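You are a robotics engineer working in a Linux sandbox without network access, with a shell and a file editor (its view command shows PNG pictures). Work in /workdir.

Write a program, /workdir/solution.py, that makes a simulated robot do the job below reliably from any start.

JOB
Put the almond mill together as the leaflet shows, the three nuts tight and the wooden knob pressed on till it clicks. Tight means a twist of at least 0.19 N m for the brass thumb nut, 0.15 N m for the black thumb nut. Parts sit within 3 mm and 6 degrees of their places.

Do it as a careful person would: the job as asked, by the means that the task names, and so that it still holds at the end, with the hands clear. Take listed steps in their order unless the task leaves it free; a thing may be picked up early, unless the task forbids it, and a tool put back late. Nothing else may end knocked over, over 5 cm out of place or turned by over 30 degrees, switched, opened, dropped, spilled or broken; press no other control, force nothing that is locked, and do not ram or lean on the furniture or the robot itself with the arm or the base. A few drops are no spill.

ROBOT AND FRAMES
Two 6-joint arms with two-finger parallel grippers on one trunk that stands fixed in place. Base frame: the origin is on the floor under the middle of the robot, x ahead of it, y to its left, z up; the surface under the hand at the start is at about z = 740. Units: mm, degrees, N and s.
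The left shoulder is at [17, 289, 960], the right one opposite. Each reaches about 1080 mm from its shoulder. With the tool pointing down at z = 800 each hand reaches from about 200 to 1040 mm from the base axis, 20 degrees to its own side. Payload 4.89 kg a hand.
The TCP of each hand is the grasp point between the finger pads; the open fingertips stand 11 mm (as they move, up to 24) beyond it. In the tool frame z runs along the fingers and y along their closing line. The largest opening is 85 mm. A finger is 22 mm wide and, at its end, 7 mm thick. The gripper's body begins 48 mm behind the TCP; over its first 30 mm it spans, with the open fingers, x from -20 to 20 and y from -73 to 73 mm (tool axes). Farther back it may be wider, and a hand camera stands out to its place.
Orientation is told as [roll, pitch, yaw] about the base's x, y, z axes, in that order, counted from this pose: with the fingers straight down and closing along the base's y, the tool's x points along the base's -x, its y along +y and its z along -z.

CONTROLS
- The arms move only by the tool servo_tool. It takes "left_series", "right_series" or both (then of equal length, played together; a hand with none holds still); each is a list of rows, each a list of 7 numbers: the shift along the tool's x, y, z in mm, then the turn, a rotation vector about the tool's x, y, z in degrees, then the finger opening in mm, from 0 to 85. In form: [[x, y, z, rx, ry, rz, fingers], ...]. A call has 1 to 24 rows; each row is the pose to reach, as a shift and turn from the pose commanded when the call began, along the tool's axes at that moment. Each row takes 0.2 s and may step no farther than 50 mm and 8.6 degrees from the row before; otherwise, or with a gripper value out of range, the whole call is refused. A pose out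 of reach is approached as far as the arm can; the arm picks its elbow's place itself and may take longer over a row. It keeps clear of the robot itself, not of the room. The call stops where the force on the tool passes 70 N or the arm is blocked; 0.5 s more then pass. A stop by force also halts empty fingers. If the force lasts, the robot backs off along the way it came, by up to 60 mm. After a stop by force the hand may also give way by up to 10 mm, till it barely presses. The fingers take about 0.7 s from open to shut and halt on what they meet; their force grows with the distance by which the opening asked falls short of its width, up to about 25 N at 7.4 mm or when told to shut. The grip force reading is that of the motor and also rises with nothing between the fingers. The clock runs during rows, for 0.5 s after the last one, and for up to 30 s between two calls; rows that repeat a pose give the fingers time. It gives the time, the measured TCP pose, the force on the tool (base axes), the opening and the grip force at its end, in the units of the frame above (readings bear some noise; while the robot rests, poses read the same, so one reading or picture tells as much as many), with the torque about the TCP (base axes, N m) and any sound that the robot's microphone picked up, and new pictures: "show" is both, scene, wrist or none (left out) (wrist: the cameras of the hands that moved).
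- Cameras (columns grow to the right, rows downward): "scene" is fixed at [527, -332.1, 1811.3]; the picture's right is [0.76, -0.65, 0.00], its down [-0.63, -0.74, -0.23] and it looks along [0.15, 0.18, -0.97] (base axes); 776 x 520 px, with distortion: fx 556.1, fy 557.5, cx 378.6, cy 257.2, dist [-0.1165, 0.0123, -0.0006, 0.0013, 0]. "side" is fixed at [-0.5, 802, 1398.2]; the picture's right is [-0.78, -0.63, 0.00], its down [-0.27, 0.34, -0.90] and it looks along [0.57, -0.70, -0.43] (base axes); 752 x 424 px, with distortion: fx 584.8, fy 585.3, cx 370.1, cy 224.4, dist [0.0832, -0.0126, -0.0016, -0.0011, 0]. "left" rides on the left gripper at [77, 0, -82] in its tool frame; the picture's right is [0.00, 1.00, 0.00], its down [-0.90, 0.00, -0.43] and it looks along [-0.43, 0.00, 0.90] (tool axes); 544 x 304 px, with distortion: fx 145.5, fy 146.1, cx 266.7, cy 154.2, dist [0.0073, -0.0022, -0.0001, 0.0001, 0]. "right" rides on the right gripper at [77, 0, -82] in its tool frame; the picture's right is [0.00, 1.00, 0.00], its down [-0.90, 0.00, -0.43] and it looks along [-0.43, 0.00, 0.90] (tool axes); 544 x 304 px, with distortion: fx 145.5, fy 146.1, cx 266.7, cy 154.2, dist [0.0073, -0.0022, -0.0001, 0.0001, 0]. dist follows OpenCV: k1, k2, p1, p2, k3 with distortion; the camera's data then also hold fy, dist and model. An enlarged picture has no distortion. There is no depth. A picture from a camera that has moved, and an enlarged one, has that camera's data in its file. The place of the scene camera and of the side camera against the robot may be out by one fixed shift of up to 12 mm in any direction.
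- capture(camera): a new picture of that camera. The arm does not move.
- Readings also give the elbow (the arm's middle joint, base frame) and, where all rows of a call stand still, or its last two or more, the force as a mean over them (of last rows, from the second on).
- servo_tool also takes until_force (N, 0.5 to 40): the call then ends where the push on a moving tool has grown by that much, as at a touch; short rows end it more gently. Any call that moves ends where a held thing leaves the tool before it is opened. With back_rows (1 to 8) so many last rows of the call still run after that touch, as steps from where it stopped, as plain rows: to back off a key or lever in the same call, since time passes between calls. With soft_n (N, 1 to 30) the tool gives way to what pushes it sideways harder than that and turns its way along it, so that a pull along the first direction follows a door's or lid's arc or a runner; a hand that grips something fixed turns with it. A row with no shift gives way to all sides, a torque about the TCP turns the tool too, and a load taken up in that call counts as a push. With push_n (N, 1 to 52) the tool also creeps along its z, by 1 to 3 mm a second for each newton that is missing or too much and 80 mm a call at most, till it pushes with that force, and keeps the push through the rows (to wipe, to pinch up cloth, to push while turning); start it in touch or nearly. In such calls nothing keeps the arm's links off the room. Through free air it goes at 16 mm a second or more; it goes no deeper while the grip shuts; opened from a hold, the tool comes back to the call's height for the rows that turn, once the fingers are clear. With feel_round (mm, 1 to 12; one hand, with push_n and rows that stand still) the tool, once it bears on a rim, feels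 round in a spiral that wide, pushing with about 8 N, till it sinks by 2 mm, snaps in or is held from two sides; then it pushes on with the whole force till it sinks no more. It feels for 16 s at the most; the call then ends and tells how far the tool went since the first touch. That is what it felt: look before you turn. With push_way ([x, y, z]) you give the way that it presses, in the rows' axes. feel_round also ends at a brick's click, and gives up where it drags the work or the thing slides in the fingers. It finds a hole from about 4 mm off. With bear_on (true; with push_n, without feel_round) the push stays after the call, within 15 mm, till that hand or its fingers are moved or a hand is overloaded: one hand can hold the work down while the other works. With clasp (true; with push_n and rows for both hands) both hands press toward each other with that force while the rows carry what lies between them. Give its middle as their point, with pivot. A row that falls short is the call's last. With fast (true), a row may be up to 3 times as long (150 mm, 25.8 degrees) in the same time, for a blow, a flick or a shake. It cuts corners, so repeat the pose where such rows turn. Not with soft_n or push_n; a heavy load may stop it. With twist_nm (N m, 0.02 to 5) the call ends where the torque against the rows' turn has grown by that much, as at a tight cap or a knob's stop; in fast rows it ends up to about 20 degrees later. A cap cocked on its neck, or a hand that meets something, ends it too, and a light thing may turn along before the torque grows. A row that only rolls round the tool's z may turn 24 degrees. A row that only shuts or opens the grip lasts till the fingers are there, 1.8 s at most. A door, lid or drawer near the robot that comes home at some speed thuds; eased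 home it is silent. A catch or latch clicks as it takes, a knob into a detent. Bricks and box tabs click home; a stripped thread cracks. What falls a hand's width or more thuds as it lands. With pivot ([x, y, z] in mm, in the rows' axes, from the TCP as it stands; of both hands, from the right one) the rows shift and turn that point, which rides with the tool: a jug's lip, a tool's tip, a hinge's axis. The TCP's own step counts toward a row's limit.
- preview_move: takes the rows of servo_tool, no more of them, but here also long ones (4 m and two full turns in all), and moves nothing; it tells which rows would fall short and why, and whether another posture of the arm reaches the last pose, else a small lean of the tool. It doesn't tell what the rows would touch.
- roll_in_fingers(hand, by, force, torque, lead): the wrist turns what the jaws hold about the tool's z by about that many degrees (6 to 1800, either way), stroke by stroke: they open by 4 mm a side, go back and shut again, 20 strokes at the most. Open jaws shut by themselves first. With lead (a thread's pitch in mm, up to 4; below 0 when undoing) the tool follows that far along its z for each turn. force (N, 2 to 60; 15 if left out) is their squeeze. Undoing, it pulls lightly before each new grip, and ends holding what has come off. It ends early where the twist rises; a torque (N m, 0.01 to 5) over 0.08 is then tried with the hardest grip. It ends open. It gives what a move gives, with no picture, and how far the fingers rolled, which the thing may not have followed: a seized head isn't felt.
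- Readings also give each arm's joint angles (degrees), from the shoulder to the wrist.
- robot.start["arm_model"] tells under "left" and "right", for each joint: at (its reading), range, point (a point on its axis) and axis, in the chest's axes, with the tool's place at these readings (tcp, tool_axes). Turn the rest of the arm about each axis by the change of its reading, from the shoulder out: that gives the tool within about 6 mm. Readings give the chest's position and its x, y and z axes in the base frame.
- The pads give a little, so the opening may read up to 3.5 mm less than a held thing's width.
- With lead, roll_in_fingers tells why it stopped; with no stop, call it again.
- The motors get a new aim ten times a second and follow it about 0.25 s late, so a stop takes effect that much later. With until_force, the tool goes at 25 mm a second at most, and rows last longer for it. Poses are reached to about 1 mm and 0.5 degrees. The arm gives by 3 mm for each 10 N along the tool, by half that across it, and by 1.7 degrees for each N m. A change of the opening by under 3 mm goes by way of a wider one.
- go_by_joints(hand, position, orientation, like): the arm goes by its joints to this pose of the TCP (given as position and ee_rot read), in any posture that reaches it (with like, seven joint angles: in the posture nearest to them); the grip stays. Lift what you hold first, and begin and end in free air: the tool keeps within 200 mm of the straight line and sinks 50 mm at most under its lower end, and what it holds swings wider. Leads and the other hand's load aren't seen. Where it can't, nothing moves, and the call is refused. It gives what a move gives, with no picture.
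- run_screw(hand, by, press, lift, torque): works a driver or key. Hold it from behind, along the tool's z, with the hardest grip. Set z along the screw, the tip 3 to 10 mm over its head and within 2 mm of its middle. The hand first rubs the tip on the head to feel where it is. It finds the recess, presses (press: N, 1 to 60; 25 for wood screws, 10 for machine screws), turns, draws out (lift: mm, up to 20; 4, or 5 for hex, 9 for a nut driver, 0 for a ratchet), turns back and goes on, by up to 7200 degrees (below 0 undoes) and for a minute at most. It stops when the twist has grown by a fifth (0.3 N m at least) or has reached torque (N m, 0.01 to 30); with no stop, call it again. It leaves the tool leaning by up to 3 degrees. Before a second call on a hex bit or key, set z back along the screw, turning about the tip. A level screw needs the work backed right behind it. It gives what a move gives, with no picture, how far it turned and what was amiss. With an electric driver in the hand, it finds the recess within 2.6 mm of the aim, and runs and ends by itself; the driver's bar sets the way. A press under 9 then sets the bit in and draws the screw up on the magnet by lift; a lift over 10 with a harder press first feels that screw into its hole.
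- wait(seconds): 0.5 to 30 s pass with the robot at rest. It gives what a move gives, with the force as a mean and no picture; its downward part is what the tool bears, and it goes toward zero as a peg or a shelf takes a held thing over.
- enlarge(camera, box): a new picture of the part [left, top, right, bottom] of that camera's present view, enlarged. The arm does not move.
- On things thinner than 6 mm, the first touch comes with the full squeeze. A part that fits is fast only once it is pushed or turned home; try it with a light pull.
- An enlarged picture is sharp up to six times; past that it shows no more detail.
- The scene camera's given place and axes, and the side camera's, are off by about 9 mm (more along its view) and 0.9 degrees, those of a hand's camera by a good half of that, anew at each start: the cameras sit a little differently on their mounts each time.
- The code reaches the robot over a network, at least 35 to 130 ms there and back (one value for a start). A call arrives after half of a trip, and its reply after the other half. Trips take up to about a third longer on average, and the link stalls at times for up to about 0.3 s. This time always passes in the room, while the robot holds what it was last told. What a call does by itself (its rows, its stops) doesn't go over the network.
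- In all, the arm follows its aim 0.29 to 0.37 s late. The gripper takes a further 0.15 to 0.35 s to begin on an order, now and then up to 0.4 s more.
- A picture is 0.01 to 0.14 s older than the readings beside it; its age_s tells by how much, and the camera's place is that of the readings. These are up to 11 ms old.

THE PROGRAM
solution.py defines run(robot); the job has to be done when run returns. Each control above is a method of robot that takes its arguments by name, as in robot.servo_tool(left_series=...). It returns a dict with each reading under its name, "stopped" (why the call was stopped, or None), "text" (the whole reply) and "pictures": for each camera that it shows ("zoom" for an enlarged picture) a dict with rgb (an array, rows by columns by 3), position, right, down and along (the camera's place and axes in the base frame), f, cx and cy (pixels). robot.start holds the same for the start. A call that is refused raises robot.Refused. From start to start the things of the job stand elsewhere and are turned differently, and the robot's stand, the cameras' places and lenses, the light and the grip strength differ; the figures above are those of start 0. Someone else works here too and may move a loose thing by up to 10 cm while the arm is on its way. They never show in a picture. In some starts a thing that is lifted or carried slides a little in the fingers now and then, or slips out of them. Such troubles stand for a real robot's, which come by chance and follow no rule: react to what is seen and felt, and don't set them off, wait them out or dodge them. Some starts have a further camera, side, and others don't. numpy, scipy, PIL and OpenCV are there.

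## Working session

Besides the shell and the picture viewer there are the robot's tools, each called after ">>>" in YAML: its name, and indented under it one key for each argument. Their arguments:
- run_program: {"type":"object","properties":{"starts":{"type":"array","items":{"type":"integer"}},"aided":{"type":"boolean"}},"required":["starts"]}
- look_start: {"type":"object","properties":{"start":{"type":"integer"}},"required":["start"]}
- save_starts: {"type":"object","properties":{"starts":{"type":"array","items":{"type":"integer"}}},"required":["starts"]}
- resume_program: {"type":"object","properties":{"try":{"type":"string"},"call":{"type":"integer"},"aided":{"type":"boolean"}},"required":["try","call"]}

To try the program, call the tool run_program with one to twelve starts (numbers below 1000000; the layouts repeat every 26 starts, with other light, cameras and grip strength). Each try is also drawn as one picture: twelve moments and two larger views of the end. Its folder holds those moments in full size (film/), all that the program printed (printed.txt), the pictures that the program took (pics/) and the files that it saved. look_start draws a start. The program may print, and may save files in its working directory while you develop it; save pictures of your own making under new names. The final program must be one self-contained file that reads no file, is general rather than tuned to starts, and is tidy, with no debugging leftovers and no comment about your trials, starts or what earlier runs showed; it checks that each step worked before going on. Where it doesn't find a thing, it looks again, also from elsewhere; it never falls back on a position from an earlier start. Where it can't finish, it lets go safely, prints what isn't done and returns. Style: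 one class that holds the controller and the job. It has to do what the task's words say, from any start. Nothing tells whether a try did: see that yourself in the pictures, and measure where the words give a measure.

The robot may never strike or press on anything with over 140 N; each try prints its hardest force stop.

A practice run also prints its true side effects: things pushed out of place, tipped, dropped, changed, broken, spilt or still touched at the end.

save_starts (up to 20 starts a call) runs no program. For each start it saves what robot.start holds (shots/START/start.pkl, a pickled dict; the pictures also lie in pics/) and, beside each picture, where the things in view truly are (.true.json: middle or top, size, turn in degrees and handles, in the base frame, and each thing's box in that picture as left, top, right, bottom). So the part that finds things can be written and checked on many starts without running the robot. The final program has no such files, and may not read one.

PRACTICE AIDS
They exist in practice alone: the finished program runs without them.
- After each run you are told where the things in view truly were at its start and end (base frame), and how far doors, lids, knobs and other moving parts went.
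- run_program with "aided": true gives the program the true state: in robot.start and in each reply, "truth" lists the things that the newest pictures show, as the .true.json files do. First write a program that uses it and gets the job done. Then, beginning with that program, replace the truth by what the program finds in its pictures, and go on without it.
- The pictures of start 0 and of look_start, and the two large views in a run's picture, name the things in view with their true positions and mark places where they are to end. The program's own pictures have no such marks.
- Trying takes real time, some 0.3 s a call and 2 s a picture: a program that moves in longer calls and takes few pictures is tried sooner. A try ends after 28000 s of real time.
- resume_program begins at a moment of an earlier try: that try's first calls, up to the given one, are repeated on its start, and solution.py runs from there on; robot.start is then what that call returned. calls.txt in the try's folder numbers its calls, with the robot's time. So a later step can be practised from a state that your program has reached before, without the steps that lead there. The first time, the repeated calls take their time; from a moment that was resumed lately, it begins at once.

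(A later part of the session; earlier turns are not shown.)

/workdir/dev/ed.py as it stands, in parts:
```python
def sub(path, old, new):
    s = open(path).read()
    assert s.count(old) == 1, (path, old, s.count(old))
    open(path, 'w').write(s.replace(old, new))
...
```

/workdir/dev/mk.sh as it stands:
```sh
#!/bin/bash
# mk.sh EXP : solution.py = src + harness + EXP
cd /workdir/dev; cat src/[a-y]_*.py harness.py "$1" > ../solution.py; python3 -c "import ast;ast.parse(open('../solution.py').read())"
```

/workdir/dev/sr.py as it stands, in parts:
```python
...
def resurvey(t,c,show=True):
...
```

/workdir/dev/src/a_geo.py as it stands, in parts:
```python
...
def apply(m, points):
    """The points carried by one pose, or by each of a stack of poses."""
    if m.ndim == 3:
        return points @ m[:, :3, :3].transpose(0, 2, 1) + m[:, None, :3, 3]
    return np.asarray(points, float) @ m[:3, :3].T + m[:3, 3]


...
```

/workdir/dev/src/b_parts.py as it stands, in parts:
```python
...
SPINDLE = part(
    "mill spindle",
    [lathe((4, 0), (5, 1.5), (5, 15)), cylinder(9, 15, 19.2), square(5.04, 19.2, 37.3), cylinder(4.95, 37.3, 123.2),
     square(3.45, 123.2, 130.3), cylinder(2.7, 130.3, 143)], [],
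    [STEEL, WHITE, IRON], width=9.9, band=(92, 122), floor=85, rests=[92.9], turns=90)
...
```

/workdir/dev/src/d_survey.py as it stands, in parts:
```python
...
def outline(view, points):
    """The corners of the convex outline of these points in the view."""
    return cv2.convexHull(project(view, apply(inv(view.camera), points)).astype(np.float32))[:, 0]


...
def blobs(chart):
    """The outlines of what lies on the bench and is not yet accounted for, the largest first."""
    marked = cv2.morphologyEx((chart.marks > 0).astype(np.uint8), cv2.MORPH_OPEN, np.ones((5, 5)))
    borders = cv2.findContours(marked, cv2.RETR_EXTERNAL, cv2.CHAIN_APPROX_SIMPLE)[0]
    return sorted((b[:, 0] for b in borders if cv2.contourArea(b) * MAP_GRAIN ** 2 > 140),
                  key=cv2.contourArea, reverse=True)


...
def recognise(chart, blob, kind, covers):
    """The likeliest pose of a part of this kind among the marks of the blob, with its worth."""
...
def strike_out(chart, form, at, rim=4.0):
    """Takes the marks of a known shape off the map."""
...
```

```bash
cd /workdir/dev; cat src/c_vision.py src/d_survey.py
```

```text
# ---------------------------------------------------------------- pictures

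RAY = np.cumsum(np.linspace(0.4, 6, 100))[:, None]


def make_view(picture, camera=None):
    """A picture with its camera's pose, its tones for edge finding and its field of edge directions."""
    if camera is None:
        camera = shift(*picture["position"])
        camera[:3, :3] = Rotation.from_matrix(np.c_[picture["right"], picture["down"], picture["along"]]).as_matrix()
    rgb = np.asarray(picture["rgb"], np.float32)
    tone = cv2.GaussianBlur(16 * np.sqrt(rgb + 12), (0, 0), 0.8)
    dx, dy = (cv2.Sobel(tone, -1, *order, scale=0.25) for order in ((1, 0), (0, 1)))
    energy = (dx * dx + dy * dy).sum(-1) + 1e-6
    field = np.dstack([(dx * dx - dy * dy).sum(-1), 2 * (dx * dy).sum(-1)])
    field /= (np.sqrt(energy) * (np.sqrt(energy) + 15))[..., None]
    return Rec(rgb=rgb, tone=tone, field=field, camera=camera, f=float(picture["f"]), covers=[],
               centre=np.array([picture["cx"], picture["cy"]], float), size=np.array(rgb.shape[1::-1]))


def shrunk(picture, k):
    return dict(picture, rgb=cv2.resize(np.asarray(picture["rgb"], np.float32), None, fx=k, fy=k, interpolation=cv2.INTER_AREA),
                f=k * picture["f"], cx=k * (picture["cx"] + 0.5) - 0.5, cy=k * (picture["cy"] + 0.5) - 0.5)


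def project(view, points):
    """Pixels of points that are given in the camera's frame."""
    return view.f * points[..., :2] / np.maximum(points[..., 2:], 1.0) + view.centre


def sample(image, pixels, border=cv2.BORDER_REPLICATE):
    flat = pixels.reshape(pixels.shape[0], -1, 2).astype(np.float32)
    got = cv2.remap(image, flat, None, cv2.INTER_LINEAR, borderMode=border)
    return got.reshape(pixels.shape[:-1] + image.shape[2:])


def hidden(view, points, covers):
    """Which points lie behind one of the covers, each a (shape, pose, margin)."""
    way = view.camera[:3, 3] - points
    rays = points + np.minimum(RAY, length(way) - 40)[..., None] * unit(way)
    behind = np.zeros(len(points), bool)
    for form, at, margin in covers:
        near = ~behind & (length(np.cross(apply(at, form.middle) - points, unit(way))) < form.radius + margin)
        if near.any():
            behind[near] = inside(form, apply(inv(at), rays[:, near]), margin).any(0)
    return behind


def edges_seen(view, kind, at, covers=()):
    """The samples of a part's edges that should show in the picture when it stands at this pose."""
    eye = apply(inv(at), view.camera[:3, 3])
    p, t, out = (np.vstack(v) for v in zip(kind.creases, *flanks(kind.form, eye, kind.step)))
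    keep = ~hidden(view, apply(at, p + 0.2 * out), [(kind.form, at, 0.0), *view.covers, *covers])
    keep &= length(np.cross(t, unit(eye - p))) > 0.25
    edges = Rec(points=p[keep], tangents=t[keep])
    pixels = edge_pixels(view, edges, at)[0]
    keep = np.all((pixels > 2) & (pixels < view.size - 3), axis=1)
    return Rec(points=edges.points[keep], tangents=edges.tangents[keep])


def edge_pixels(view, edges, at):
    """Pixels and directions of the edge samples, for one pose or a stack of them."""
    seen_at = inv(view.camera) @ at
    pixels = project(view, apply(seen_at, edges.points))
    return pixels, unit(project(view, apply(seen_at, edges.points + 0.1 * edges.tangents)) - pixels)


def scores(view, edges, poses, shifts, step):
    """How well the edges lie on the picture's, for each pose and each of the shifts (step mm apart)."""
    if len(edges.points) < 10:
        return np.zeros((len(poses), len(shifts)))
    middle = apply(poses[0], edges.points.mean(0))
    eye = inv(view.camera)
    blur = 0.5 * step * view.f / max(apply(eye, middle)[2], 30)
    field = cv2.GaussianBlur(view.field, (0, 0), max(blur, 0.5)) * max(1.0, blur / 2) ** 0.5
    few = slice(None, None, len(edges.points) // 300 + 1)
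    edges = Rec(points=edges.points[few], tangents=edges.tangents[few])
    rows = []
    for at in poses:
        tx, ty = edge_pixels(view, edges, at)[1].T
        pixels = project(view, apply(eye @ at, edges.points) + (shifts @ eye[:3, :3].T)[:, None])
        got = sample(field, pixels, cv2.BORDER_CONSTANT)
        rows.append((got[..., 0] @ (ty * ty - tx * tx) - got[..., 1] @ (2 * tx * ty)) / len(tx))
    return np.array(rows)


def search(view, edges, poses, shifts, step):
    """The best of the shifted poses, with its score."""
    score = scores(view, edges, poses, shifts, step)
    row, column = divmod(score.argmax(), len(shifts))
    return shift(*shifts[column]) @ poses[row], score.max()


def nearest_edges(view, pixels, along, reach):
    """For each sample, the offset along its normal of the likeliest edge within reach pixels, and its weight."""
    offsets = span(reach + 2, 0.5)
    line = pixels[:, None] + offsets[:, None] * (along[:, ::-1] * [-1, 1])[:, None]
    tone = sum(sample(view.tone, line + k * along[:, None]) for k in (-1.5, 0, 1.5)) / 3
    c = length(tone[:, 4:] - tone[:, :-4])
    before, here, after, offsets = c[:, :-2], c[:, 1:-1], c[:, 2:], offsets[3:-3]
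    peak = (here >= before) & (here > after) & (here > 3.5)
    best = np.arange(len(c)), (peak * here / (here + 25) * np.exp(-1.4 * (offsets / reach) ** 2)).argmax(1)
    fine = 0.25 * (before - after)[best] / np.minimum((before - 2 * here + after)[best], -1e-6)
    return offsets[best[1]] + np.clip(fine, -0.5, 0.5), (peak * here / (here + 12))[best]


def refine(view, edges, placed, sigma, reaches=(3, 2.5, 2, 2)):
    """Fits x, known to be zero within sigma, so that the edges at the pose placed(x) meet the picture's."""
    sigma = np.maximum(np.array(sigma, float), 1e-3)
    x = np.zeros(len(sigma))
    if len(edges.points) < 10:
        return Rec(x=x, pose=placed(x), support=0.0, count=0)
    for reach in reaches:
        pixels, along = edge_pixels(view, edges, placed(x))
        offset, weight = nearest_edges(view, pixels, along, reach)
        moved = edge_pixels(view, edges, np.array([placed(x + 0.01 * d) for d in np.eye(len(x))]))[0] - pixels
        slopes = (moved * along[:, ::-1] * [-1, 1]).sum(-1).T / 0.01
        step = np.zeros(len(x))
        for _ in range(8):
            w = 0.25 * weight / (1 + ((offset - slopes @ step) / (0.3 * reach)) ** 2) ** 2
            step = np.linalg.solve(slopes.T @ (w[:, None] * slopes) + np.diag(sigma ** -2),
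                                   slopes.T @ (w * offset) - x / sigma ** 2)
        x = x + step
    met = (weight > 0.3) & (abs(offset - slopes @ step) < 1.3)
    return Rec(x=x, pose=placed(x), support=met.mean(), count=len(met))


def match(view, edges, poses, shifts, step, moved, sigma):
    """Refines the few best of the shifted poses, as moved(pose, x) allows, and returns the fit with most support."""
    marks = np.vstack([edges.points[::len(edges.points) // 12 + 1], np.zeros(3)])
    starts = []
    for best in np.argsort(-scores(view, edges, poses, shifts, step), axis=None)[:300]:
        row, column = divmod(best, len(shifts))
        at = shift(*shifts[column]) @ poses[row]
        if len(starts) < 6 and all(length(apply(at - other, marks)).max() > 2 * step for other in starts):
            starts.append(at)
    return max((refine(view, edges, partial(moved, at), sigma) for at in starts), key=lambda fit: fit.support)


def on_plane(at, x):
    return nudged(at, [*x[:3], 0, 0, x[3]])


def in_space(at, x):
    return at @ twist(x)


def level_shifts(reach, step):
    return lattice(span(reach, step), span(reach, step), [0])


# ---------------------------------------------------------------- the bench from above

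MAP_GRAIN = 0.8
MAP_LO, MAP_HI = np.array([250.0, -800.0]), np.array([1350.0, 560.0])
STRAIGHT_DOWN = pose(yaw=-90, roll=180)


def make_map(views, level):
    """Joins views from one place into one that looks straight down on the plane z = level."""
    def lens(f, centre):
        return np.array([[f, 0, centre[0]], [0, f, centre[1]], [0, 0, 1]])

    eye = views[0].camera[:3, 3]
    f, centre = (eye[2] - level) / MAP_GRAIN, (MAP_HI - eye[:2])[::-1] / MAP_GRAIN
    size = tuple(int(n) for n in (MAP_HI - MAP_LO)[::-1] / MAP_GRAIN)
    rgb, known = np.zeros((*size[::-1], 3), np.float32), np.zeros(size[::-1], bool)
    columns, rows = np.meshgrid(*map(np.arange, size), sparse=True)
    for view in views:
        warp = lens(view.f, view.centre) @ (inv(view.camera) @ STRAIGHT_DOWN)[:3, :3] @ np.linalg.inv(lens(f, centre))
        tile = cv2.warpPerspective(np.dstack([view.rgb, np.ones_like(view.rgb[..., 0])]), warp, size,
                                   flags=cv2.INTER_LINEAR | cv2.WARP_INVERSE_MAP)
        covered = (tile[..., 3] > 0.999) & (warp[2, 0] * columns + warp[2, 1] * rows + warp[2, 2] > 0)
        rgb[covered], known = tile[covered, :3], known | covered
    chart = make_view(dict(rgb=rgb, f=f, cx=centre[0], cy=centre[1]), shift(*eye) @ STRAIGHT_DOWN)
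    chart.level, chart.known = level, known
    return chart


def on_level(chart, pixels):
    """The points of the ground under these pixels of a map."""
    rays = np.insert((np.asarray(pixels, float) - chart.centre) / chart.f, 2, 1, axis=-1)
    return apply(chart.camera, rays * (chart.camera[2, 3] - chart.level))


def outline(view, points):
    """The corners of the convex outline of these points in the view."""
    return cv2.convexHull(project(view, apply(inv(view.camera), points)).astype(np.float32))[:, 0]


def fill(image, corners, value, rim=0):
    corners = np.rint(np.clip(corners, -9000, 9000)).astype(np.int32)
    cv2.fillConvexPoly(image, corners, value)
    if rim:
        cv2.polylines(image, [corners], True, value, int(2 * rim))
    return image


def crop(view, lo, hi):
    lo = np.clip(lo, 0, view.size - 2).astype(int)
    hi = np.clip(hi, lo + 2, view.size).astype(int)
    cut = {name: image[lo[1]:hi[1], lo[0]:hi[0]] for name, image in vars(view).items()
           if isinstance(image, np.ndarray) and image.shape[:2] == view.rgb.shape[:2]}
    return Rec(**{**vars(view), **cut, "centre": view.centre - lo, "size": hi - lo})


def mark_wood(chart):
    """Gives the map each pixel's tint against the wood near it, the bench's outline, and `marks`:
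    1 where something lies on the bench, -1 on bare wood, 0 elsewhere."""
    def spread(image):
        small = cv2.GaussianBlur(cv2.resize(image, None, fx=0.1, fy=0.1, interpolation=cv2.INTER_AREA), (0, 0), 4)
        return cv2.resize(small, tuple(int(n) for n in chart.size))

    red, green, blue = np.moveaxis(np.log(cv2.GaussianBlur(chart.rgb, (0, 0), 1.2) + 6), -1, 0)
    tint = np.dstack([red - green, blue - green, green])
    wood = (abs(tint - [0.2, -0.3, 5]) < [0.17, 0.17, 0.7]).all(-1)
    usual = np.median(tint[wood][::50], axis=0) if wood.any() else np.zeros(3, np.float32)
    weight = (abs(tint - usual) < [0.06, 0.07, 0.4]).all(-1).astype(np.float32)
    chart.tint = tint - (spread(tint * weight[..., None]) + 0.02 * usual) / (spread(weight)[..., None] + 0.02)
    wood = (length(chart.tint[..., :2]) < 0.065) & (abs(chart.tint[..., 2] + 0.1) < 0.4)
    wood = cv2.morphologyEx(wood.astype(np.uint8), cv2.MORPH_OPEN, np.ones((5, 5)))
    borders = cv2.findContours(wood, cv2.RETR_EXTERNAL, cv2.CHAIN_APPROX_SIMPLE)[0]
    largest = max(borders, key=cv2.contourArea, default=np.zeros((3, 1, 2), np.int32))
    chart.bench = cv2.convexHull(largest)[:, 0]
    on_bench = fill(np.zeros_like(wood), chart.bench, 1) & chart.known
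    chart.marks = cv2.erode(on_bench, np.ones((13, 13))) * (1 - 2 * wood.astype(np.float32))


def wall_pose(chart, heading):
    """The pose, with x pointing into it, of the wall that bounds the bench on the side toward heading."""
    def side(angle):
        along = apply(spin(-angle), corners)
        far = along[:, 0].max()
        return np.ptp(along[along[:, 0] > far - 4, 1]) - abs(angle - heading), angle, far

    corners = on_level(chart, chart.bench)
    _, angle, far = max(side(angle) for angle in heading + span(5, 0.25))
    return spin(angle) @ shift(far, 0, chart.level)


def blobs(chart):
    """The outlines of what lies on the bench and is not yet accounted for, the largest first."""
    marked = cv2.morphologyEx((chart.marks > 0).astype(np.uint8), cv2.MORPH_OPEN, np.ones((5, 5)))
    borders = cv2.findContours(marked, cv2.RETR_EXTERNAL, cv2.CHAIN_APPROX_SIMPLE)[0]
    return sorted((b[:, 0] for b in borders if cv2.contourArea(b) * MAP_GRAIN ** 2 > 140),
                  key=cv2.contourArea, reverse=True)


def silhouette(view, form, at):
    return [outline(view, apply(at, points)) for points in form.skins]


def fill_all(size, outlines, rim=0):
    image = np.zeros(size, np.float32)
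    for corners in outlines:
        fill(image, corners, 1, rim)
    return image


def stencil(size, outlines, rim):
    """Weights that add up the marks within the outlines and the bare wood round them."""
    inner = fill_all(size, outlines)
    ring = fill_all(size, outlines, rim) - inner
    return inner / max(inner.sum(), 1) - ring / max(ring.sum(), 1) / 2


def best_cover(chart, kind, at):
    """Shifts the part to where its outline holds most marks and has most wood round it. Returns worth and pose."""
    outlines = [corners / 3 for corners in silhouette(chart, kind.form, at)]
    corner = np.floor(np.vstack(outlines).min(0)) - 4
    size = (np.ceil(np.vstack(outlines).max(0) - corner).astype(int) + 4)[::-1]
    pad = size // 2
    marks = np.pad(cv2.blur(chart.marks, (3, 3))[::3, ::3], np.c_[pad + 1, pad + 1])
    weights = stencil(size, [corners - corner for corners in outlines], 3)
    _, worth, _, where = cv2.minMaxLoc(cv2.matchTemplate(marks, weights, cv2.TM_CCORR))
    right, down = 3 * (where - corner - pad[::-1] - 1) * (chart.camera[2, 3] - apply(at, kind.form.middle)[2]) / chart.f
    return worth, shift(-down, -right) @ at


def turned(kind, at, angle, axis=(0, 0, 1)):
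    """The pose turned about the part's middle."""
    middle = apply(at, kind.form.middle)
    return shift(*middle) @ twist([0, 0, 0, *np.multiply(angle, axis)]) @ shift(*-middle) @ at


def lowest(kind, at):
    return apply(at, kind.form.skin)[:, 2].min()


def lying(kind, rest, spot, yaw):
    """The pose of a part that rests in this way with its middle over the spot."""
    return pose(spot, yaw) @ shift(*-apply(rest, kind.form.middle)[:2]) @ rest


def stands(at):
    return abs(at[2, 2]) > 0.97


def looks_round(kind, at):
    return kind.turns is None and stands(at)


def headings(kind, rest, step):
    """The turns on the bench that make a part in this rest look different."""
    return [0] if looks_round(kind, rest) else range(0, kind.turns if stands(rest) else 360, step)


def lay_on(chart, kind, at, turn, covers=()):
    """The pose near this one at which the part's edges meet the map's best, and their score."""
    corners = outline(chart, apply(at, kind.form.skin))
    view = crop(chart, corners.min(0) - 25, corners.max(0) + 25)
    turn_step = np.degrees(1.0 / kind.form.radius)
    for reach, turn, step in ((9, turn, 1.5), (1.5, min(turn, 2 * turn_step), 0.5)):
        poses = [turned(kind, at, angle) for angle in span(turn, turn_step * step)]
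        edges = edges_seen(view, kind, at, [(form, at @ seat, 1.0) for form, seat in covers])
        at, score = search(view, edges, poses, level_shifts(reach, step), step)
    return at, score


def colour_miss(kind, tint):
    return length((kind.tints - tint[..., None, :]) / [0.16, 0.2, 0.7]).min(-1)


def recognise(chart, blob, kind, covers):
    """The likeliest pose of a part of this kind among the marks of the blob, with its worth."""
    view = crop(chart, blob.min(0) - 20, blob.max(0) + 20)
    area = cv2.drawContours(np.zeros(view.marks.shape), [blob - np.rint(chart.centre - view.centre).astype(int)], 0, 1, -1)
    view.marks = np.where(area, 1, np.minimum(view.marks, 0)).astype(np.float32)
    best = Rec(worth=0.0)
    like = ((colour_miss(kind, view.tint[::3, ::3]) < 1) & (view.marks[::3, ::3] > 0)).sum() * (3 * MAP_GRAIN) ** 2
    if like < 0.12 * np.prod(np.sort(kind.form.hi - kind.form.lo)[:2]):
        return best
    for rest in kind.rests:
        if best.worth > SURE_WORTH and rest[2, 2] > -0.99:
            continue
        yaws = headings(kind, rest, 15 if stands(rest) and kind.turns == 90 else 10)
        guesses = [best_cover(view, kind, lying(kind, rest, on_level(chart, blob.mean(0)), yaw)) for yaw in yaws]
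        guesses.sort(key=lambda guess: -guess[0])
        for cover, at in guesses[:6 if len(guesses) == 6 else 3]:
            if cover < max(0.7, guesses[0][0] - 0.2):
                break
            at, score = lay_on(chart, kind, at, 7 * (len(guesses) > 1), covers)
            weights = stencil(view.marks.shape, silhouette(view, kind.form, at), 9)
            if weights.max() > 0:
                miss = colour_miss(kind, np.median(view.tint[weights > 0], axis=0))
                cover = (weights * view.marks).sum()
                worth = score + 0.3 * (cover - 1.2) - 0.12 * miss ** 2 - 0.04 * (rest is not kind.rests[0])
                if worth > best.worth:
                    best = Rec(kind=kind, pose=at, worth=worth, score=score, cover=cover, miss=miss)
    return best


def strike_out(chart, form, at, rim=4.0):
    """Takes the marks of a known shape off the map."""
    area = np.zeros(chart.marks.shape, np.uint8)
    for solid in form.solids:
        points = apply(at, skin(solid, 8))
        points = points[points[:, 2] < chart.camera[2, 3] - 20]
        if len(points):
            fill(area, outline(chart, points), 1, rim / MAP_GRAIN)
    chart.marks[(area > 0) & (chart.marks > 0)] = 0


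def top_of(chart, base, top, at, covers):
    """The piece of the map round the body or the block, with its top for the ground and the covers struck out."""
    corners = outline(chart, apply(at, lattice(*np.c_[top.lo, top.hi][:2], [top.hi[2]])))
    piece = crop(chart, corners.min(0) - 120, corners.max(0) + 120)
    area = fill(np.zeros(piece.marks.shape, np.uint8), corners - chart.centre + piece.centre, 1)
    piece.marks = np.where(area, np.where(colour_miss(base, piece.tint) < 1.5, -1, 1), piece.marks).astype(np.float32)
    piece.level = at[2, 3] + top.hi[2]
    posts = Rec(solids=[solid for solid in base.form.solids if solid.hi[2] > top.hi[2] + 20])
    for form, seat in [(posts, at), *covers]:
        strike_out(piece, form, seat, 2)
    return piece


def strangers(chart):
    """A box and its pose for each thing on the map that is not accounted for. A large one may be a leaflet."""
    shadow = (length(chart.tint[..., :2]) < 0.15) & (chart.tint[..., 2] > -0.9)
    for blob in blobs(Rec(marks=chart.marks * ~shadow)):
        middle, sides, angle = cv2.minAreaRect(on_level(chart, blob)[:, :2].astype(np.float32))
        x, y = np.array(sides) / 2
        if min(sides) > 10:
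            height = 270 if min(sides) > 100 else 45 if min(sides) < 45 else 60
            yield box(-x, x, -y, y, 0, height), pose((*middle, chart.level), angle)


def find_leaflet(chart):
    at = pose((900, -130, chart.level))
    corners = outline(chart, lattice((600, 1300), (-550, 300), [chart.level]))
    view = crop(chart, corners.min(0), corners.max(0))
    for _ in range(3):
        at = best_cover(view, LEAFLET, at)[1]
    return lay_on(chart, LEAFLET, at, 6)[0]


SURE_WORTH, LEAST_WORTH = 0.42, 0.2


def find_parts(chart, wanted, built=(), misses=()):
    """Finds parts of the wanted kinds on the map, the surest first.

    `built` lists what the body carries, and `misses` the kinds and places of sightings that have proved wrong.
    """
    def likely(s):
        return s.worth > LEAST_WORTH and not any(s.kind is kind and length(s.pose[:3, 3] - place) < 6 for kind, place in misses)

    def strike(s, rim):
        for form, seat in [(s.kind.form, shift()), *(built if s.kind is BODY else ())]:
            strike_out(chart, form, s.pose @ seat, rim)

    found, wanted, tried = [], list(wanted), {}
    while wanted:
        sightings = []
        for blob, kind in product(blobs(chart), {id(kind): kind for kind in wanted}.values()):
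            key = blob.tobytes(), kind.name
            if key not in tried:
                tried[key] = recognise(chart, blob, kind, built if kind is BODY else ())
            sightings.append(tried[key])
        sightings = list(filter(likely, sightings))
        if not sightings:
            break
        new = [max(sightings, key=lambda s: s.worth + s.kind.form.radius / 400)]
        if new[0].kind is BLOCK and any(kind is SPINDLE for kind in wanted):
            holes = [new[0].pose @ shift(x, 0, 5) for x in BLOCK_HOLES]
            at, score = max((lay_on(chart, SPINDLE, at, 0, [(BLOCK.form, inv(at) @ new[0].pose)]) for at in holes),
                            key=lambda fit: fit[1])
            if score > 0.16:
                new.append(Rec(kind=SPINDLE, pose=at, worth=score))
        for sighting in new:
            strike(sighting, 4)
            wanted.pop([kind is sighting.kind for kind in wanted].index(True))
        found += new
    for sighting in found:
        strike(sighting, 12)
    return found
```

```bash
cd /workdir/dev; for f in harness.py x6.py x9.py ld.py sr.py t5.py t3.py; do echo "#### $f"; cat $f; done
```

```text
#### harness.py


# ================================================================ DEV
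import sys, pickle, os, time, glob, traceback, json
np.set_printoptions(suppress=True, precision=2, linewidth=170)
KINDS = {k.name: k for k in (BODY, DRAWER, BUSH, SPINDLE, CONE, RING, HOPPER, BRIDGE, BRASS_NUT, COLLAR, CRANK, BLACK_NUT, KNOB, BLOCK, LEAFLET)}
def truth_pose(t):
    k = KINDS[t['name']]; at = pose([*t['centre'][:2], t['foot_top_z'][0]], t['yaw'])
    if k is DRAWER: at = at @ spin(90) @ shift(-28.5)
    if k is CRANK: at = at @ shift(-38.1)
    return at
class Pk(pickle.Pickler):
    def persistent_id(s, o):
        return o.name if isinstance(o, Rec) and getattr(o, 'name', None) in KINDS and hasattr(o, 'creases') else None
class Up(pickle.Unpickler):
    def persistent_load(s, n): return KINDS[n]
_refine = refine
DBG = Rec(n=0, job=None)
def overlay(view, edges, at, name, note=''):
    im = view.rgb[..., ::-1].astype(np.uint8).copy()
    if len(edges.points):
        for q in edge_pixels(view, edges, at)[0]: cv2.circle(im, tuple(np.int32(np.clip(q * 16, -1e6, 1e6))), 9, (0, 0, 255), -1, cv2.LINE_AA, 4)
    cv2.putText(im, note, (2, 12), 0, .42, (255, 255, 0)); os.makedirs('fit', exist_ok=True); cv2.imwrite(f'fit/{name}.jpg', im)
_match = match
def report(view, edges, f):
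    if DBG.job is not None and not getattr(DBG, 'quiet', False):
        DBG.n += 1; who = '/'.join(x.name for x in traceback.extract_stack()[-4:-2])
        note = f'{DBG.job.n}.{DBG.n} {who} sup {f.support:.2f} n {f.count}'
        overlay(view, edges, f.pose, f'{DBG.job.n:03d}_{DBG.n}', note); DBG.job.log('  fit', note, f.x, '->', f.pose[:3, 3], round(bearing(f.pose[:3, 0]), 1))
    return f
def refine(view, edges, *a, **k):
    return report(view, edges, _refine(view, edges, *a, **k))
def match(view, edges, *a):
    DBG.quiet = True; f = _match(view, edges, *a); DBG.quiet = False
    return report(view, edges, f)
class Dev(MillJob):
    def __init__(s, robot):
        DBG.job = s; s.logf = open('log.txt', 'w'); os.makedirs('ck', exist_ok=True)
        if 'arm_model' in robot.start and robot.start.get('clock', 0) == 0:
            MillJob.__init__(s, robot); s.n = 0; s.resumed = False
        else:
            cands = []
            for t, c in RESUME:
                st = Up(open(f'/workdir/runs/{t}/ck/{c}.pkl', 'rb')).load()
                cands.append((abs(st['readings']['clock'] - robot.start.get('clock', st['readings']['clock'])) + sum(length(np.subtract(st['readings'][h + '_position'], robot.start.get(h + '_position', st['readings'][h + '_position']))) for h in SIDES), len(cands), st))
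            s.foreign = []; s.__dict__.update(min(cands)[2]); [t.__dict__.setdefault('rough', t.sighted is not None) for t in s.things]; s.robot = robot; s.resumed = True; s.readings.update(robot.start)
    def log(s, *a):
        print(*a, file=s.logf, flush=True)
    def say(s, *a):
        if not str(a[0]).startswith(globals().get('QUIET', ('done', '  seen', '  crank', '  drawer', '  caught'))): print(*a)
        s.log(*a)
    def save(s):
        st = {k: v for k, v in s.__dict__.items() if k not in ('robot', 'logf')}; st['readings'] = {k: v for k, v in s.readings.items() if k != 'pictures'}
        Pk(open(f'ck/{s.n}.pkl', 'wb')).dump(st)
    def call(s, control, **a):
        s.save(); r = MillJob.call(s, control, **a); s.n += 1; DBG.n = 0
        who = '/'.join(f.name for f in traceback.extract_stack()[:-1] if f.name not in ('play', 'line', '<module>', 'run', 'call', '_run_module_as_main', '_run_code', 'look_at'))[-60:]
        hs = [h for h in SIDES if h + '_series' in a or a.get('hand') == h]
        o = {k: v for k, v in a.items() if not k.endswith('series') and k not in ('box', 'hand', 'camera')}
        txt = [l for l in r['text'].split('\n') if not l.startswith(('left', 'right', 'clock', 'chest', 'hardest press', 'picture', 'truth'))] if hs or control == 'wait' else ''
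        s.last = (f"{s.n} t{s.readings['clock']:.0f} {who} {control if control != 'servo_tool' else ''} {o or ''} " + ' '.join(
            f"{h[0].upper()} {r[h + '_position']} {r[h + '_ee_rot']} F{r[h + '_contact_force']} T{r[h + '_wrist_torque']} w{r[h + '_width']}" for h in hs) + f" {r['stopped'] or ''} {' | '.join(txt)[:400]}")
        s.log(s.last); return r
    def seed(s):
        s.things = [make_thing(KINDS[t['name']], truth_pose(t)) for t in s.readings['truth'] if t['name'] in KINDS]
        s.body = [t for t in s.things if t.kind is BODY][0]; s.body.margin = 0.7; s.body.seat = shift()
    def true_off(s, thing, at):
        c = [t for t in s.readings.get('truth') or [] if t['name'] == thing.kind.name]
        if not c: return ''
        t = min(c, key=lambda t: length((truth_pose(t) - at)[:3, 3])); d = (truth_pose(t) - at)[:3, 3]
        return f"T{d} yaw {wrap(bearing(truth_pose(t)[:3, 0]) - bearing(at[:3, 0]), thing.kind.turns or 1):.0f} tilt {t['tilt']}"
    def true_hold(s, hand): return s.true_off(s.load[hand], s.load[hand].pose)
    wh = []
    def where(s): s.wh = s.wh + [s.stage]; return '/'.join(f.name for f in traceback.extract_tb(sys.exc_info()[2])[1:])
    def stop_here(s):
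        s.save(); return s.stage >= globals().get('STOP', 99) or s.wh.count(s.stage) >= globals().get('MOST', 3)
    def first(s, kind):
        return [t for t in s.things if t.kind is kind and t.seat is None][0]
    def show(s, *kinds):
        for t in s.readings.get('truth') or []:
            if any(t['name'] == k.name for k in kinds):
                rel = inv(s.body.pose) @ truth_pose(t); s.say('   T', t['name'], rel[:3, 3], 'yaw', round(bearing(rel[:3, 0])), 'tilt', t['tilt'])
#### x6.py
RESUME=[]
def run(robot):
    s=Dev(robot)
    try: s.run()
    except Exception: s.say(traceback.format_exc()[-900:])
    s.save(); print('calls',s.n,'clock',round(s.readings['clock']))
#### x9.py
RESUME=[]
P_DROP=0.45
class Drop(Dev):
    carrying=False; dropped=()
    def hold_over(s,hand,seat,lift):
        s.carrying=s.stage not in s.dropped and s.rng.random()<P_DROP; s.dropped=(*s.dropped,s.stage)
        try: MillJob.hold_over(s,hand,seat,lift)
        finally: s.carrying=False
    def play(s,hand,poses,**o):
        if not (s.carrying and s.load[hand] and len(poses)>2): return MillJob.play(s,hand,poses,**o)
        s.carrying=False; th=s.load[hand]; k=int(s.rng.integers(0,len(poses)-2)); poses=poses[:k+3]
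        if k>15: MillJob.play(s,hand,poses[:k-10]); poses=poses[k-10:]; k=10
        rows=[[*untwist(inv(s.tool(hand))@p).tolist(),0 if i<k else min(85,th.gripped+16)] for i,p in enumerate(poses)]
        s.call('servo_tool',**{hand+'_series':rows}); at=inv(s.body.pose)@th.pose; s.opening[hand]=rows[-1][6]
        s.load[hand]=th.held=None; s.things=[t for t in s.things if t is not th]; s.exits[hand]=[s.tool(hand)[:3,3]+40*UP]
        s.call('wait',seconds=1); s.call('capture',camera='scene')
        print('DROP',th.kind.name,s.n,'from',at[:3,3].round(),[(apply(inv(s.body.pose),t['centre']).round(),t['tilt']) for t in s.readings['truth'] if t['name']==th.kind.name])
        raise Trouble('test')
def run(robot):
    s=Drop(robot); s.rng=np.random.default_rng(int(abs(robot.start['left_position'][0]*10)))
    try: s.run()
    except Exception: s.say(traceback.format_exc()[-900:])
    s.save(); print('calls',s.n,'clock',round(s.readings['clock']))
#### ld.py
"load a checkpoint offline: s=load(try,call)"
import os,sys
exec(open('/workdir/solution.py').read())
def load(t,c):
    s=Dev.__new__(Dev);s.foreign=[];s.__dict__.update(Up(open(f'/workdir/runs/{t}/ck/{c}.pkl','rb')).load());s.logf=sys.stdout;[t.__dict__.setdefault('rough',t.sighted is not None) for t in s.things];return s
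def picture(t,c):
    calls=[int(l.split()[0]) for l in open(f'/workdir/runs/{t}/calls.txt') if 'enlarge' in l and l.split()[0].isdigit()]
    fs=sorted(glob.glob(f'/workdir/runs/{t}/pics/*_zoom.png'),key=lambda f:int(os.path.basename(f).split('_')[0]))
    f=fs[calls.index(c)-len(calls)];p=json.load(open(f[:-4]+'.json'));p['rgb']=cv2.imread(f)[...,::-1];return p
def replay(t,c):
    "state just after enlarge call c; its look() returns that picture"
    s=load(t,c-1);p=picture(t,c);s.n=c
    s.call=lambda *a,**k:dict(pictures={'zoom':p});s.hand=min(SIDES,key=lambda h:length((s.tool(h)@s.mount[h])[:3,3]-p['position']))
    s.view=s.look(s.hand,np.zeros((1,3)),0);s.p=p;return s
def tpose(s,kind,near=None):
    c=[truth_pose(t) for t in load(s.t,s.n).readings['truth'] if t['name']==kind.name];return c
#### sr.py
"sr.py TRY FIRSTCALL: replays a survey offline (FIRSTCALL = its first enlarge call); overlay -> a.png"
exec(open('/workdir/dev/ld.py').read())
def resurvey(t,c,show=True):
    s=load(t,c-1); pics=[picture(t,c+k) for k in range(9)]; truth=load(t,c+8).readings.get('truth') or []
    s.call=lambda *a,**k:dict(pictures={'zoom':pics.pop(0)}); s.park=lambda h:None; s.locate_mill=lambda at:print('body',None if at is None else at[:3,3]); s.say=print
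    keep={}; cb=s.chart_bench
    def chart_bench(cam):
        keep['c']=cb(cam); keep['m']=keep['c'].marks.copy(); return keep['c']
    s.chart_bench=chart_bench; DBG.job=None
    t0=time.time(); s.survey(); ch=keep['c']; print('time',round(time.time()-t0,1))
    im=ch.rgb[...,::-1].astype(np.uint8).copy()
    im[ch.marks>0]=im[ch.marks>0]//2+np.array([127,0,127],np.uint8)
    for th in s.things:
        if th.sighted is None: continue
        mid=apply(th.pose,th.kind.form.middle); near=[x for x in truth if x['name']==th.kind.name]
        d=min([length(mid[:2]-x['centre'][:2]) for x in near],default=-1)
        if d>14 or d<0 or th.pose[2,2]<.9: print('  ',th.kind.name,mid.round(),'off',round(d,1),'z.z',th.pose[2,2].round(2),[(x['centre'],x['tilt']) for x in near])
        cv2.polylines(im,[np.int32(outline(ch,apply(th.sighted,th.kind.form.skin)))],True,(0,255,0))
    for th in s.strangers: cv2.polylines(im,[np.int32(outline(ch,apply(th.sighted,th.kind.form.skin*[1,1,0])))],True,(0,0,255))
    if show: cv2.imwrite('/workdir/dev/a.png',im[200:1250,:1600])
    return s,ch
if __name__=='__main__': resurvey(sys.argv[1],int(sys.argv[2]))
#### t5.py
"t5.py: any-way fit on the drop lab's close-ups"
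exec(open('/workdir/dev/ld.py').read()); DBG.job=None
def cases():
    for t in ('024_start35','024_start36','024_start39'):
        for l in open(f'/workdir/runs/{t}/log.txt'):
            if l.startswith('closeup'):
                _,c,x=l.split(' ',2); yield t,int(c),eval(x)
def one(a):
    t,c,x=a; s=replay(t,c); k=KINDS[x['name']]; s.things=[s.body]
    th=make_thing(k,lying(k,k.rests[0],[x['centre'][0]+5,x['centre'][1]-4,740],0)); t0=time.time()
    fits=s.fit_any_way(s.view,th,12); dt=time.time()-t0
    key=getattr(s,'merit',lambda v,k,f:f.support)
    for f in fits: f.key=key(s.view,k,f)
    fits.sort(key=lambda f:-f.key); f=fits[0]; tilt=lambda f:round(np.degrees(np.arccos(f.pose[2,2].clip(-1,1))))
    d=length(apply(f.pose,k.form.middle)[:2]-x['centre'][:2]); good=abs(tilt(f)-x['tilt'])<5 or k in(COLLAR,BRIDGE)
    im=s.view.rgb[...,::-1].astype(np.uint8).copy()
    for q in edge_pixels(s.view,s.edges(s.view,th,f.pose),f.pose)[0]: cv2.circle(im,tuple(np.int32(q*16)),12,(0,0,255),-1,cv2.LINE_AA,4)
    rest=[g for g in fits if length(g.pose[:3,2]-f.pose[:3,2])>.3]
    txt=f"{t[-2:]} {c} {x['name'][-9:]} true {x['tilt']} got {tilt(f)} d{d:.1f} s{f.support:.2f} k{f.key:.2f} next {[(tilt(g),round(g.support,2),round(g.key,2)) for g in rest[:2]]} {dt:.0f}s {'' if good else 'WRONG'}"
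    cv2.putText(im,txt[:46],(2,14),0,.55,(255,255,0)); print(txt,flush=True); return im if 5<x['tilt']<175 or not good else None
if __name__=='__main__':
    from multiprocessing import Pool
    ims=[i for i in Pool(2).map(one,[c for c in cases() if not sys.argv[1:] or any(a in c[2]['name'] for a in sys.argv[1:])],1) if i is not None][:12]
    ims+=[ims[0]*0]*(-len(ims)%3); cv2.imwrite('a.png',np.vstack([np.hstack(ims[i:i+3]) for i in range(0,len(ims),3)]))
#### t3.py
"t3.py [sets]: recognition test on saved surveys. Charts cached in /tmp/charts"
exec(open('/workdir/dev/ld.py').read())
DROPS={'d35':('024_start35',209),'d36':('024_start36',217),'d39':('024_start39',211),'d27':('020_start27',147),'d1':('018_start1',None),'d3':('019_start3',None)}
FIRST={'f'+t.split('start')[1]:(t,3) for t in '020_start26 020_start27 020_start28 020_start30 020_start31 020_start32 020_start34 020_start42 024_start35 024_start36 024_start37 024_start39'.split()}
def case(n):
    os.makedirs('/tmp/charts',exist_ok=True); f=f'/tmp/charts/{n}.pkl'
    if not os.path.exists(f):
        if n[0] in 'df':
            t,c=(DROPS|FIRST)[n]
            if c is None: c=[int(l.split()[0]) for l in open(f'/workdir/runs/{t}/log.txt') if 'survey/chart_bench' in l][9]
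            s=load(t,c-1); pics=[picture(t,c+k) for k in range(9)]
            truth={}
            for k in range(9):
                for x in load(t,c+k).readings['truth']: truth[x['name'],tuple(x['centre'])]=x
            truth=list(truth.values()); readings=s.readings
            built=[(x.kind.name,x.seat) for x in s.mill() if x is not s.body]
        else:
            d=pickle.load(open(glob.glob(f'/workdir/runs/01[56]_start{n}/survey.pkl')[0],'rb')); pics,truth,readings,built=d['tiles'],d['truth'],d['readings'],[]
        pickle.dump((pics,truth,{k:v for k,v in readings.items() if k!='pictures'},built),open(f,'wb'))
    pics,truth,readings,built=pickle.load(open(f,'rb'))
    s=Dev.__new__(Dev); s.readings=readings; s.base={h:np.array([17.,289*SIDES[h],960]) for h in SIDES}
    chart=make_map([make_view(p) for p in pics],740.); mark_wood(chart); s.strike_arms(chart,6)
    strike_out(chart,LEAFLET.form,find_leaflet(chart),8)
    return s,chart,truth,[(KINDS[n],seat) for n,seat in built]
def test(n):
    s,ch,truth,built=case(n); wanted=list(KIT)
    for k,_ in built: wanted.pop([k is w for w in wanted].index(True))
    if n[0]=='d' and os.path.exists(f'/tmp/charts/f{n[1:]}.st'):
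        for b,at in pickle.load(open(f'/tmp/charts/f{n[1:]}.st','rb')):
            if b.hi[2]<100: strike_out(ch,shape([b],grain=500),at,8)
    t0=time.time(); found=find_parts(ch,wanted,[(k.form,seat) for k,seat in built]); dt=time.time()-t0
    im=ch.rgb[...,::-1].astype(np.uint8).copy(); im[ch.marks>0]=im[ch.marks>0]//2+np.array([127,0,127],np.uint8); out=[]
    def miss(f):
        mid=apply(f.pose,f.kind.form.middle); return min([mid[:2]-x['centre'][:2] for x in truth if x['name']==f.kind.name],key=length,default=np.zeros(2))
    err=np.median([miss(f) for f in found],axis=0) if len(found)>3 else miss(found[0])
    for f in found:
        mid=apply(f.pose,f.kind.form.middle)-[*err,0]; near=[x for x in truth if x['name']==f.kind.name]
        wanted.pop([f.kind is w for w in wanted].index(True))
        cv2.polylines(im,[np.int32(outline(ch,apply(f.pose,f.kind.form.skin)))],True,(0,255,0))
        if not near: continue
        x=min(near,key=lambda x:length(mid[:2]-x['centre'][:2])); d=length(mid[:2]-x['centre'][:2]); tilt=np.degrees(np.arccos(f.pose[2,2].clip(-1,1)))
        dy=wrap(bearing(f.pose[:3,0])-bearing(truth_pose(x)[:3,0]),f.kind.turns or 1) if x['tilt']<5 and f.kind in (DRAWER,CRANK,BRIDGE) else 0
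        if d>14 or abs(tilt-x['tilt'])>8 and not(f.kind in (COLLAR,BRIDGE,BRASS_NUT,BUSH) and x['tilt']==180) or abs(dy)>8: out.append(f"{f.kind.name}: off {d:.0f} tilt {tilt:.0f}/{x['tilt']} yaw {dy:.0f} w{f.worth:.2f}")
    s.strike_arms(ch,45); st=list(strangers(ch)); pickle.dump(st,open(f'/tmp/charts/{n}.st','wb'))
    for solid,at in st: cv2.polylines(im,[np.int32(outline(ch,apply(at,skin(solid,50)*[1,1,0])))],True,(0,0,255))
    cv2.imwrite(f'/tmp/charts/{n}.png',im[200:1250,:1600])
    print(n,f'{dt:.0f}s','least %.2f %s'%min((f.worth,f.kind.name) for f in found),'MISSING' if wanted else '',[k.name for k in wanted] or '',out or '',[(at[:2,3].round(),b.hi[:2].round()) for b,at in st if at[1,3]<310] or '',flush=True)
if __name__=='__main__':
    DBG.job=None
    names=sum([list(DROPS) if a=='d' else list(FIRST) if a=='f' else [str(k) for k in range(20)] if a=='l' else [a] for a in sys.argv[1:]],[])
    from multiprocessing import Pool
    Pool(2).map(test,names,1)
```

```bash
cd /workdir/dev; export OMP_NUM_THREADS=1; ./mk.sh x6.py; grep -n "survey/chart_bench" ../runs/025_start63/log.txt | awk '{print $1}' | tr '\n' ' '; echo; grep -n "survey/chart_bench" ../runs/025_start61/log.txt | awk '{print $1}' | tr '\n' ' '; echo; python3 sr.py 025_start63 189
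```

```text
3:3 4:4 5:5 6:6 7:7 8:8 9:9 10:10 11:11 80:37 81:38 82:39 83:40 84:41 85:42 86:43 87:44 88:45 328:189 329:190 330:191 331:192 332:193 333:194 334:195 335:196 336:197 409:245 410:246 411:247 412:248 413:249 414:250 415:251 416:252 417:253 
3:3 4:4 5:5 6:6 7:7 8:8 9:9 10:10 11:11 96:46 97:47 98:48 99:49 100:50 101:51 102:52 103:53 104:54 107:55 108:56 109:57 110:58 111:59 112:60 113:61 114:62 115:63 
survey ['mill spindle'] []
body [ 801.09 -113.79  740.08]
time 20.1
   parts block [868.  73. 750.] off -1 z.z 1.0 []
```

View /workdir/dev/a.png

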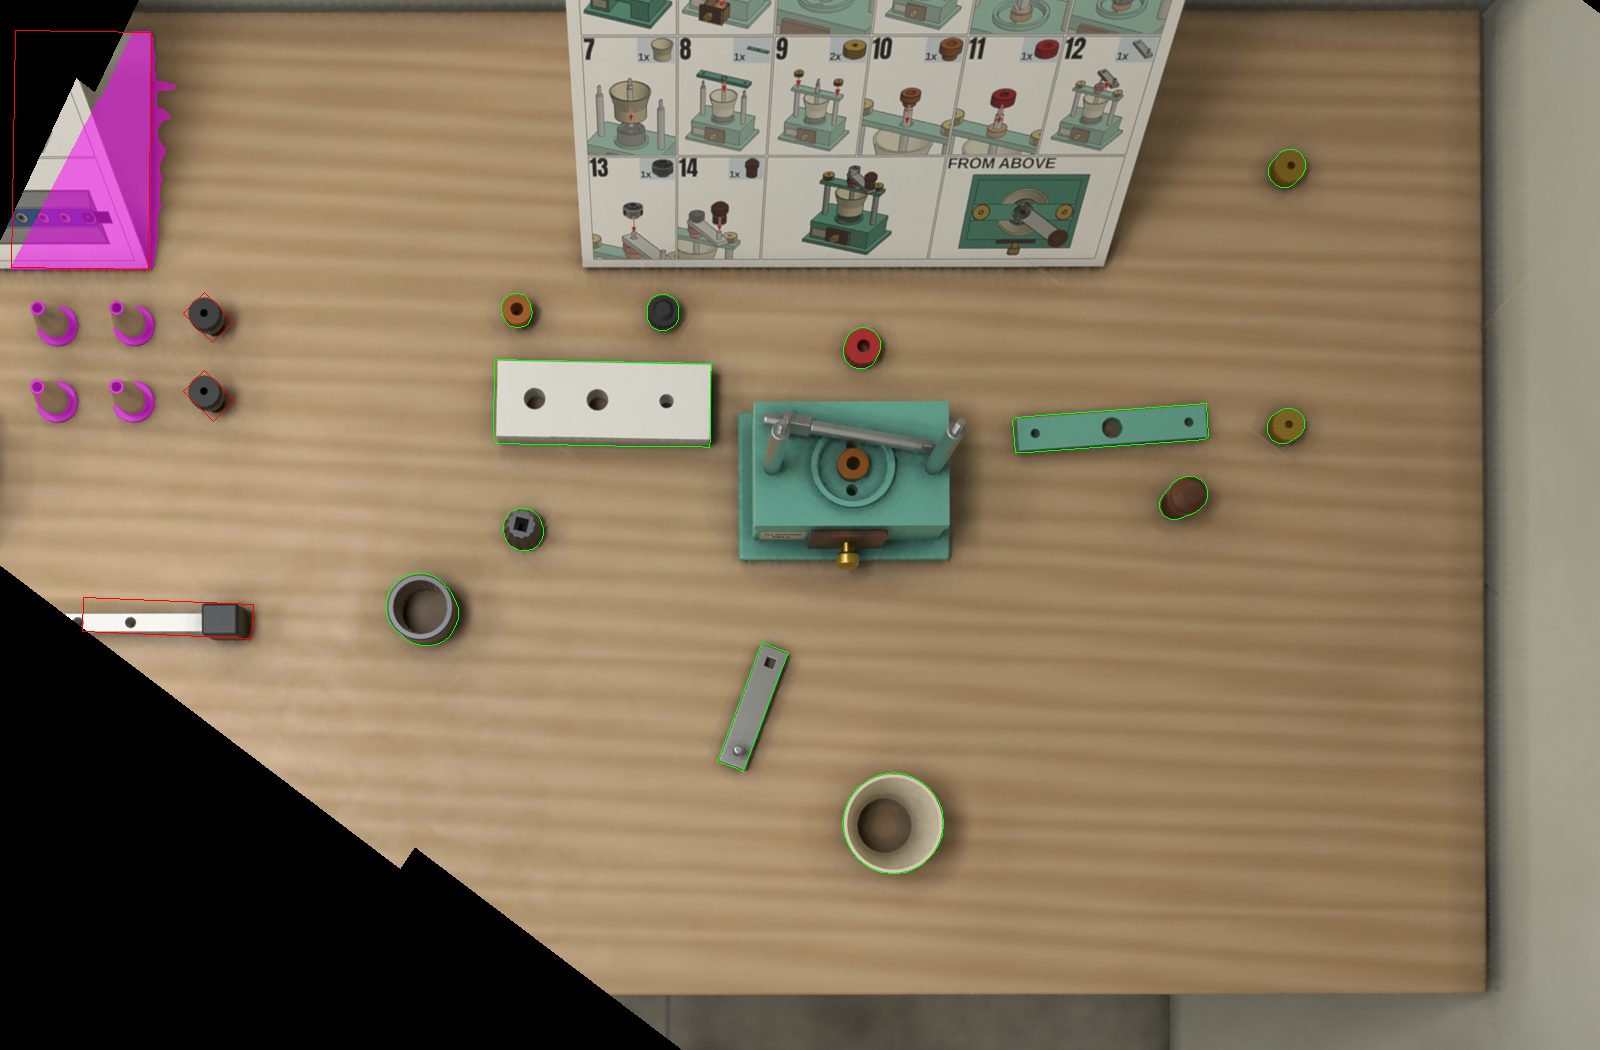

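```bash
cd /workdir/dev; export OMP_NUM_THREADS=1; cat > /tmp/q.py <<'E'
import sys; sys.argv=['x']; __name__='q'
exec(open('/workdir/dev/sr.py').read())
_t=top_of; P=[]
def top_of(*a):
    p=_t(*a); im=p.rgb[...,::-1].astype(np.uint8).copy(); im[p.marks>0]=im[p.marks>0]//2+np.array([127,0,127],np.uint8); im[p.marks<0]=im[p.marks<0]//2
    for b in blobs(p):
        cv2.polylines(im,[b],True,(0,255,255)); r=recognise(p,b,SPINDLE,()); print({k:v for k,v in vars(r).items() if k not in('kind','pose')}, cv2.contourArea(b))
        if r.worth: cv2.polylines(im,[np.int32(outline(p,apply(r.pose,SPINDLE.form.skin)))],True,(0,255,0))
    P.append(im); return p
resurvey('025_start63',189,False)
cv2.imwrite('a.png',cv2.resize(P[0],None,fx=2,fy=2))
E
python3 /tmp/q.py
```

```text
{'worth': 0.0} 448.5
{'worth': 0.0} 323.5
survey ['mill spindle'] []
body [ 801.09 -113.79  740.08]
time 19.9
   parts block [868.  73. 750.] off -1 z.z 1.0 []
```

View /workdir/dev/a.png

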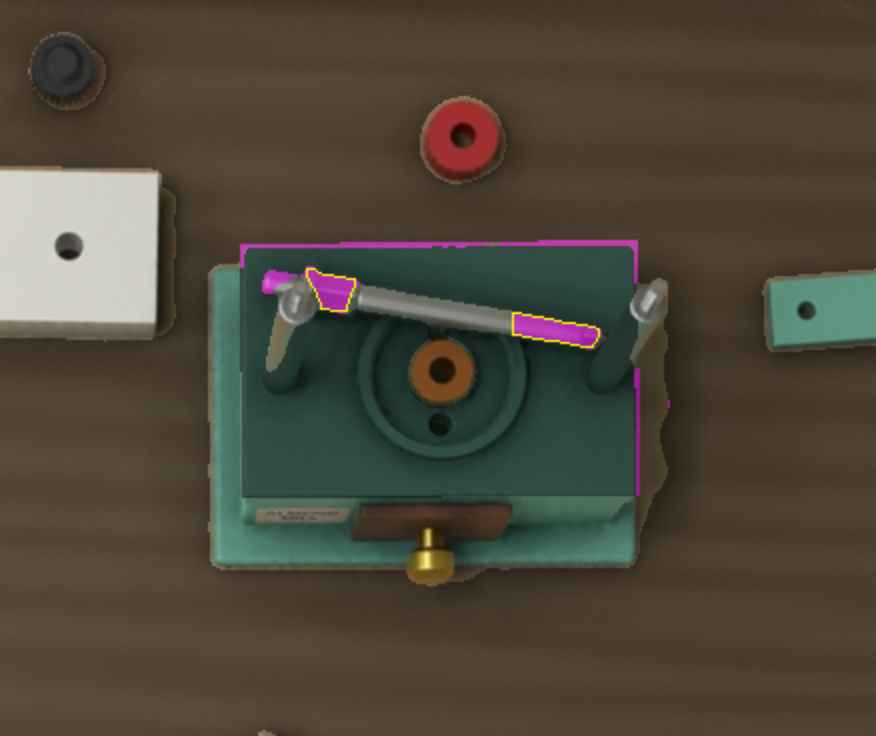

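```bash
cd /workdir/dev; export OMP_NUM_THREADS=1; cat ed.py; python3 - <<'E'
from ed import *
sub(D,'''    posts = Rec(solids=[solid for solid in base.form.solids if solid.hi[2] > top.hi[2] + 20])
    for form, seat in [(posts, at), *covers]:
        strike_out(piece, form, seat, 2)
''','''    for form, seat in [(base.form, at), *covers]:
        above = [solid for solid, points in zip(form.solids, form.skins) if apply(seat, points)[:, 2].max() > piece.level + 7]
        strike_out(piece, Rec(solids=above), seat, 2)
''')
E
./mk.sh x6.py; python3 /tmp/q.py
```

```text
def sub(path, old, new):
    s = open(path).read()
    assert s.count(old) == 1, (path, old, s.count(old))
    open(path, 'w').write(s.replace(old, new))
def between(path, start, end, new):
    s = open(path).read()
    a = s.index(start); b = s.index(end, a) if end else len(s)
    open(path, 'w').write(s[:a] + new + s[b:])
A,B,C,D,E,F,G=('/workdir/dev/src/'+n+'.py' for n in 'a_geo b_parts c_vision d_survey e_ctrl f_find g_job'.split());H='/workdir/dev/harness.py'
{'worth': 0.0} 902.0
{'worth': 0.0} 575.5
survey ['mill spindle'] []
body [ 801.09 -113.79  740.08]
time 20.3
   parts block [868.  73. 750.] off -1 z.z 1.0 []
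```

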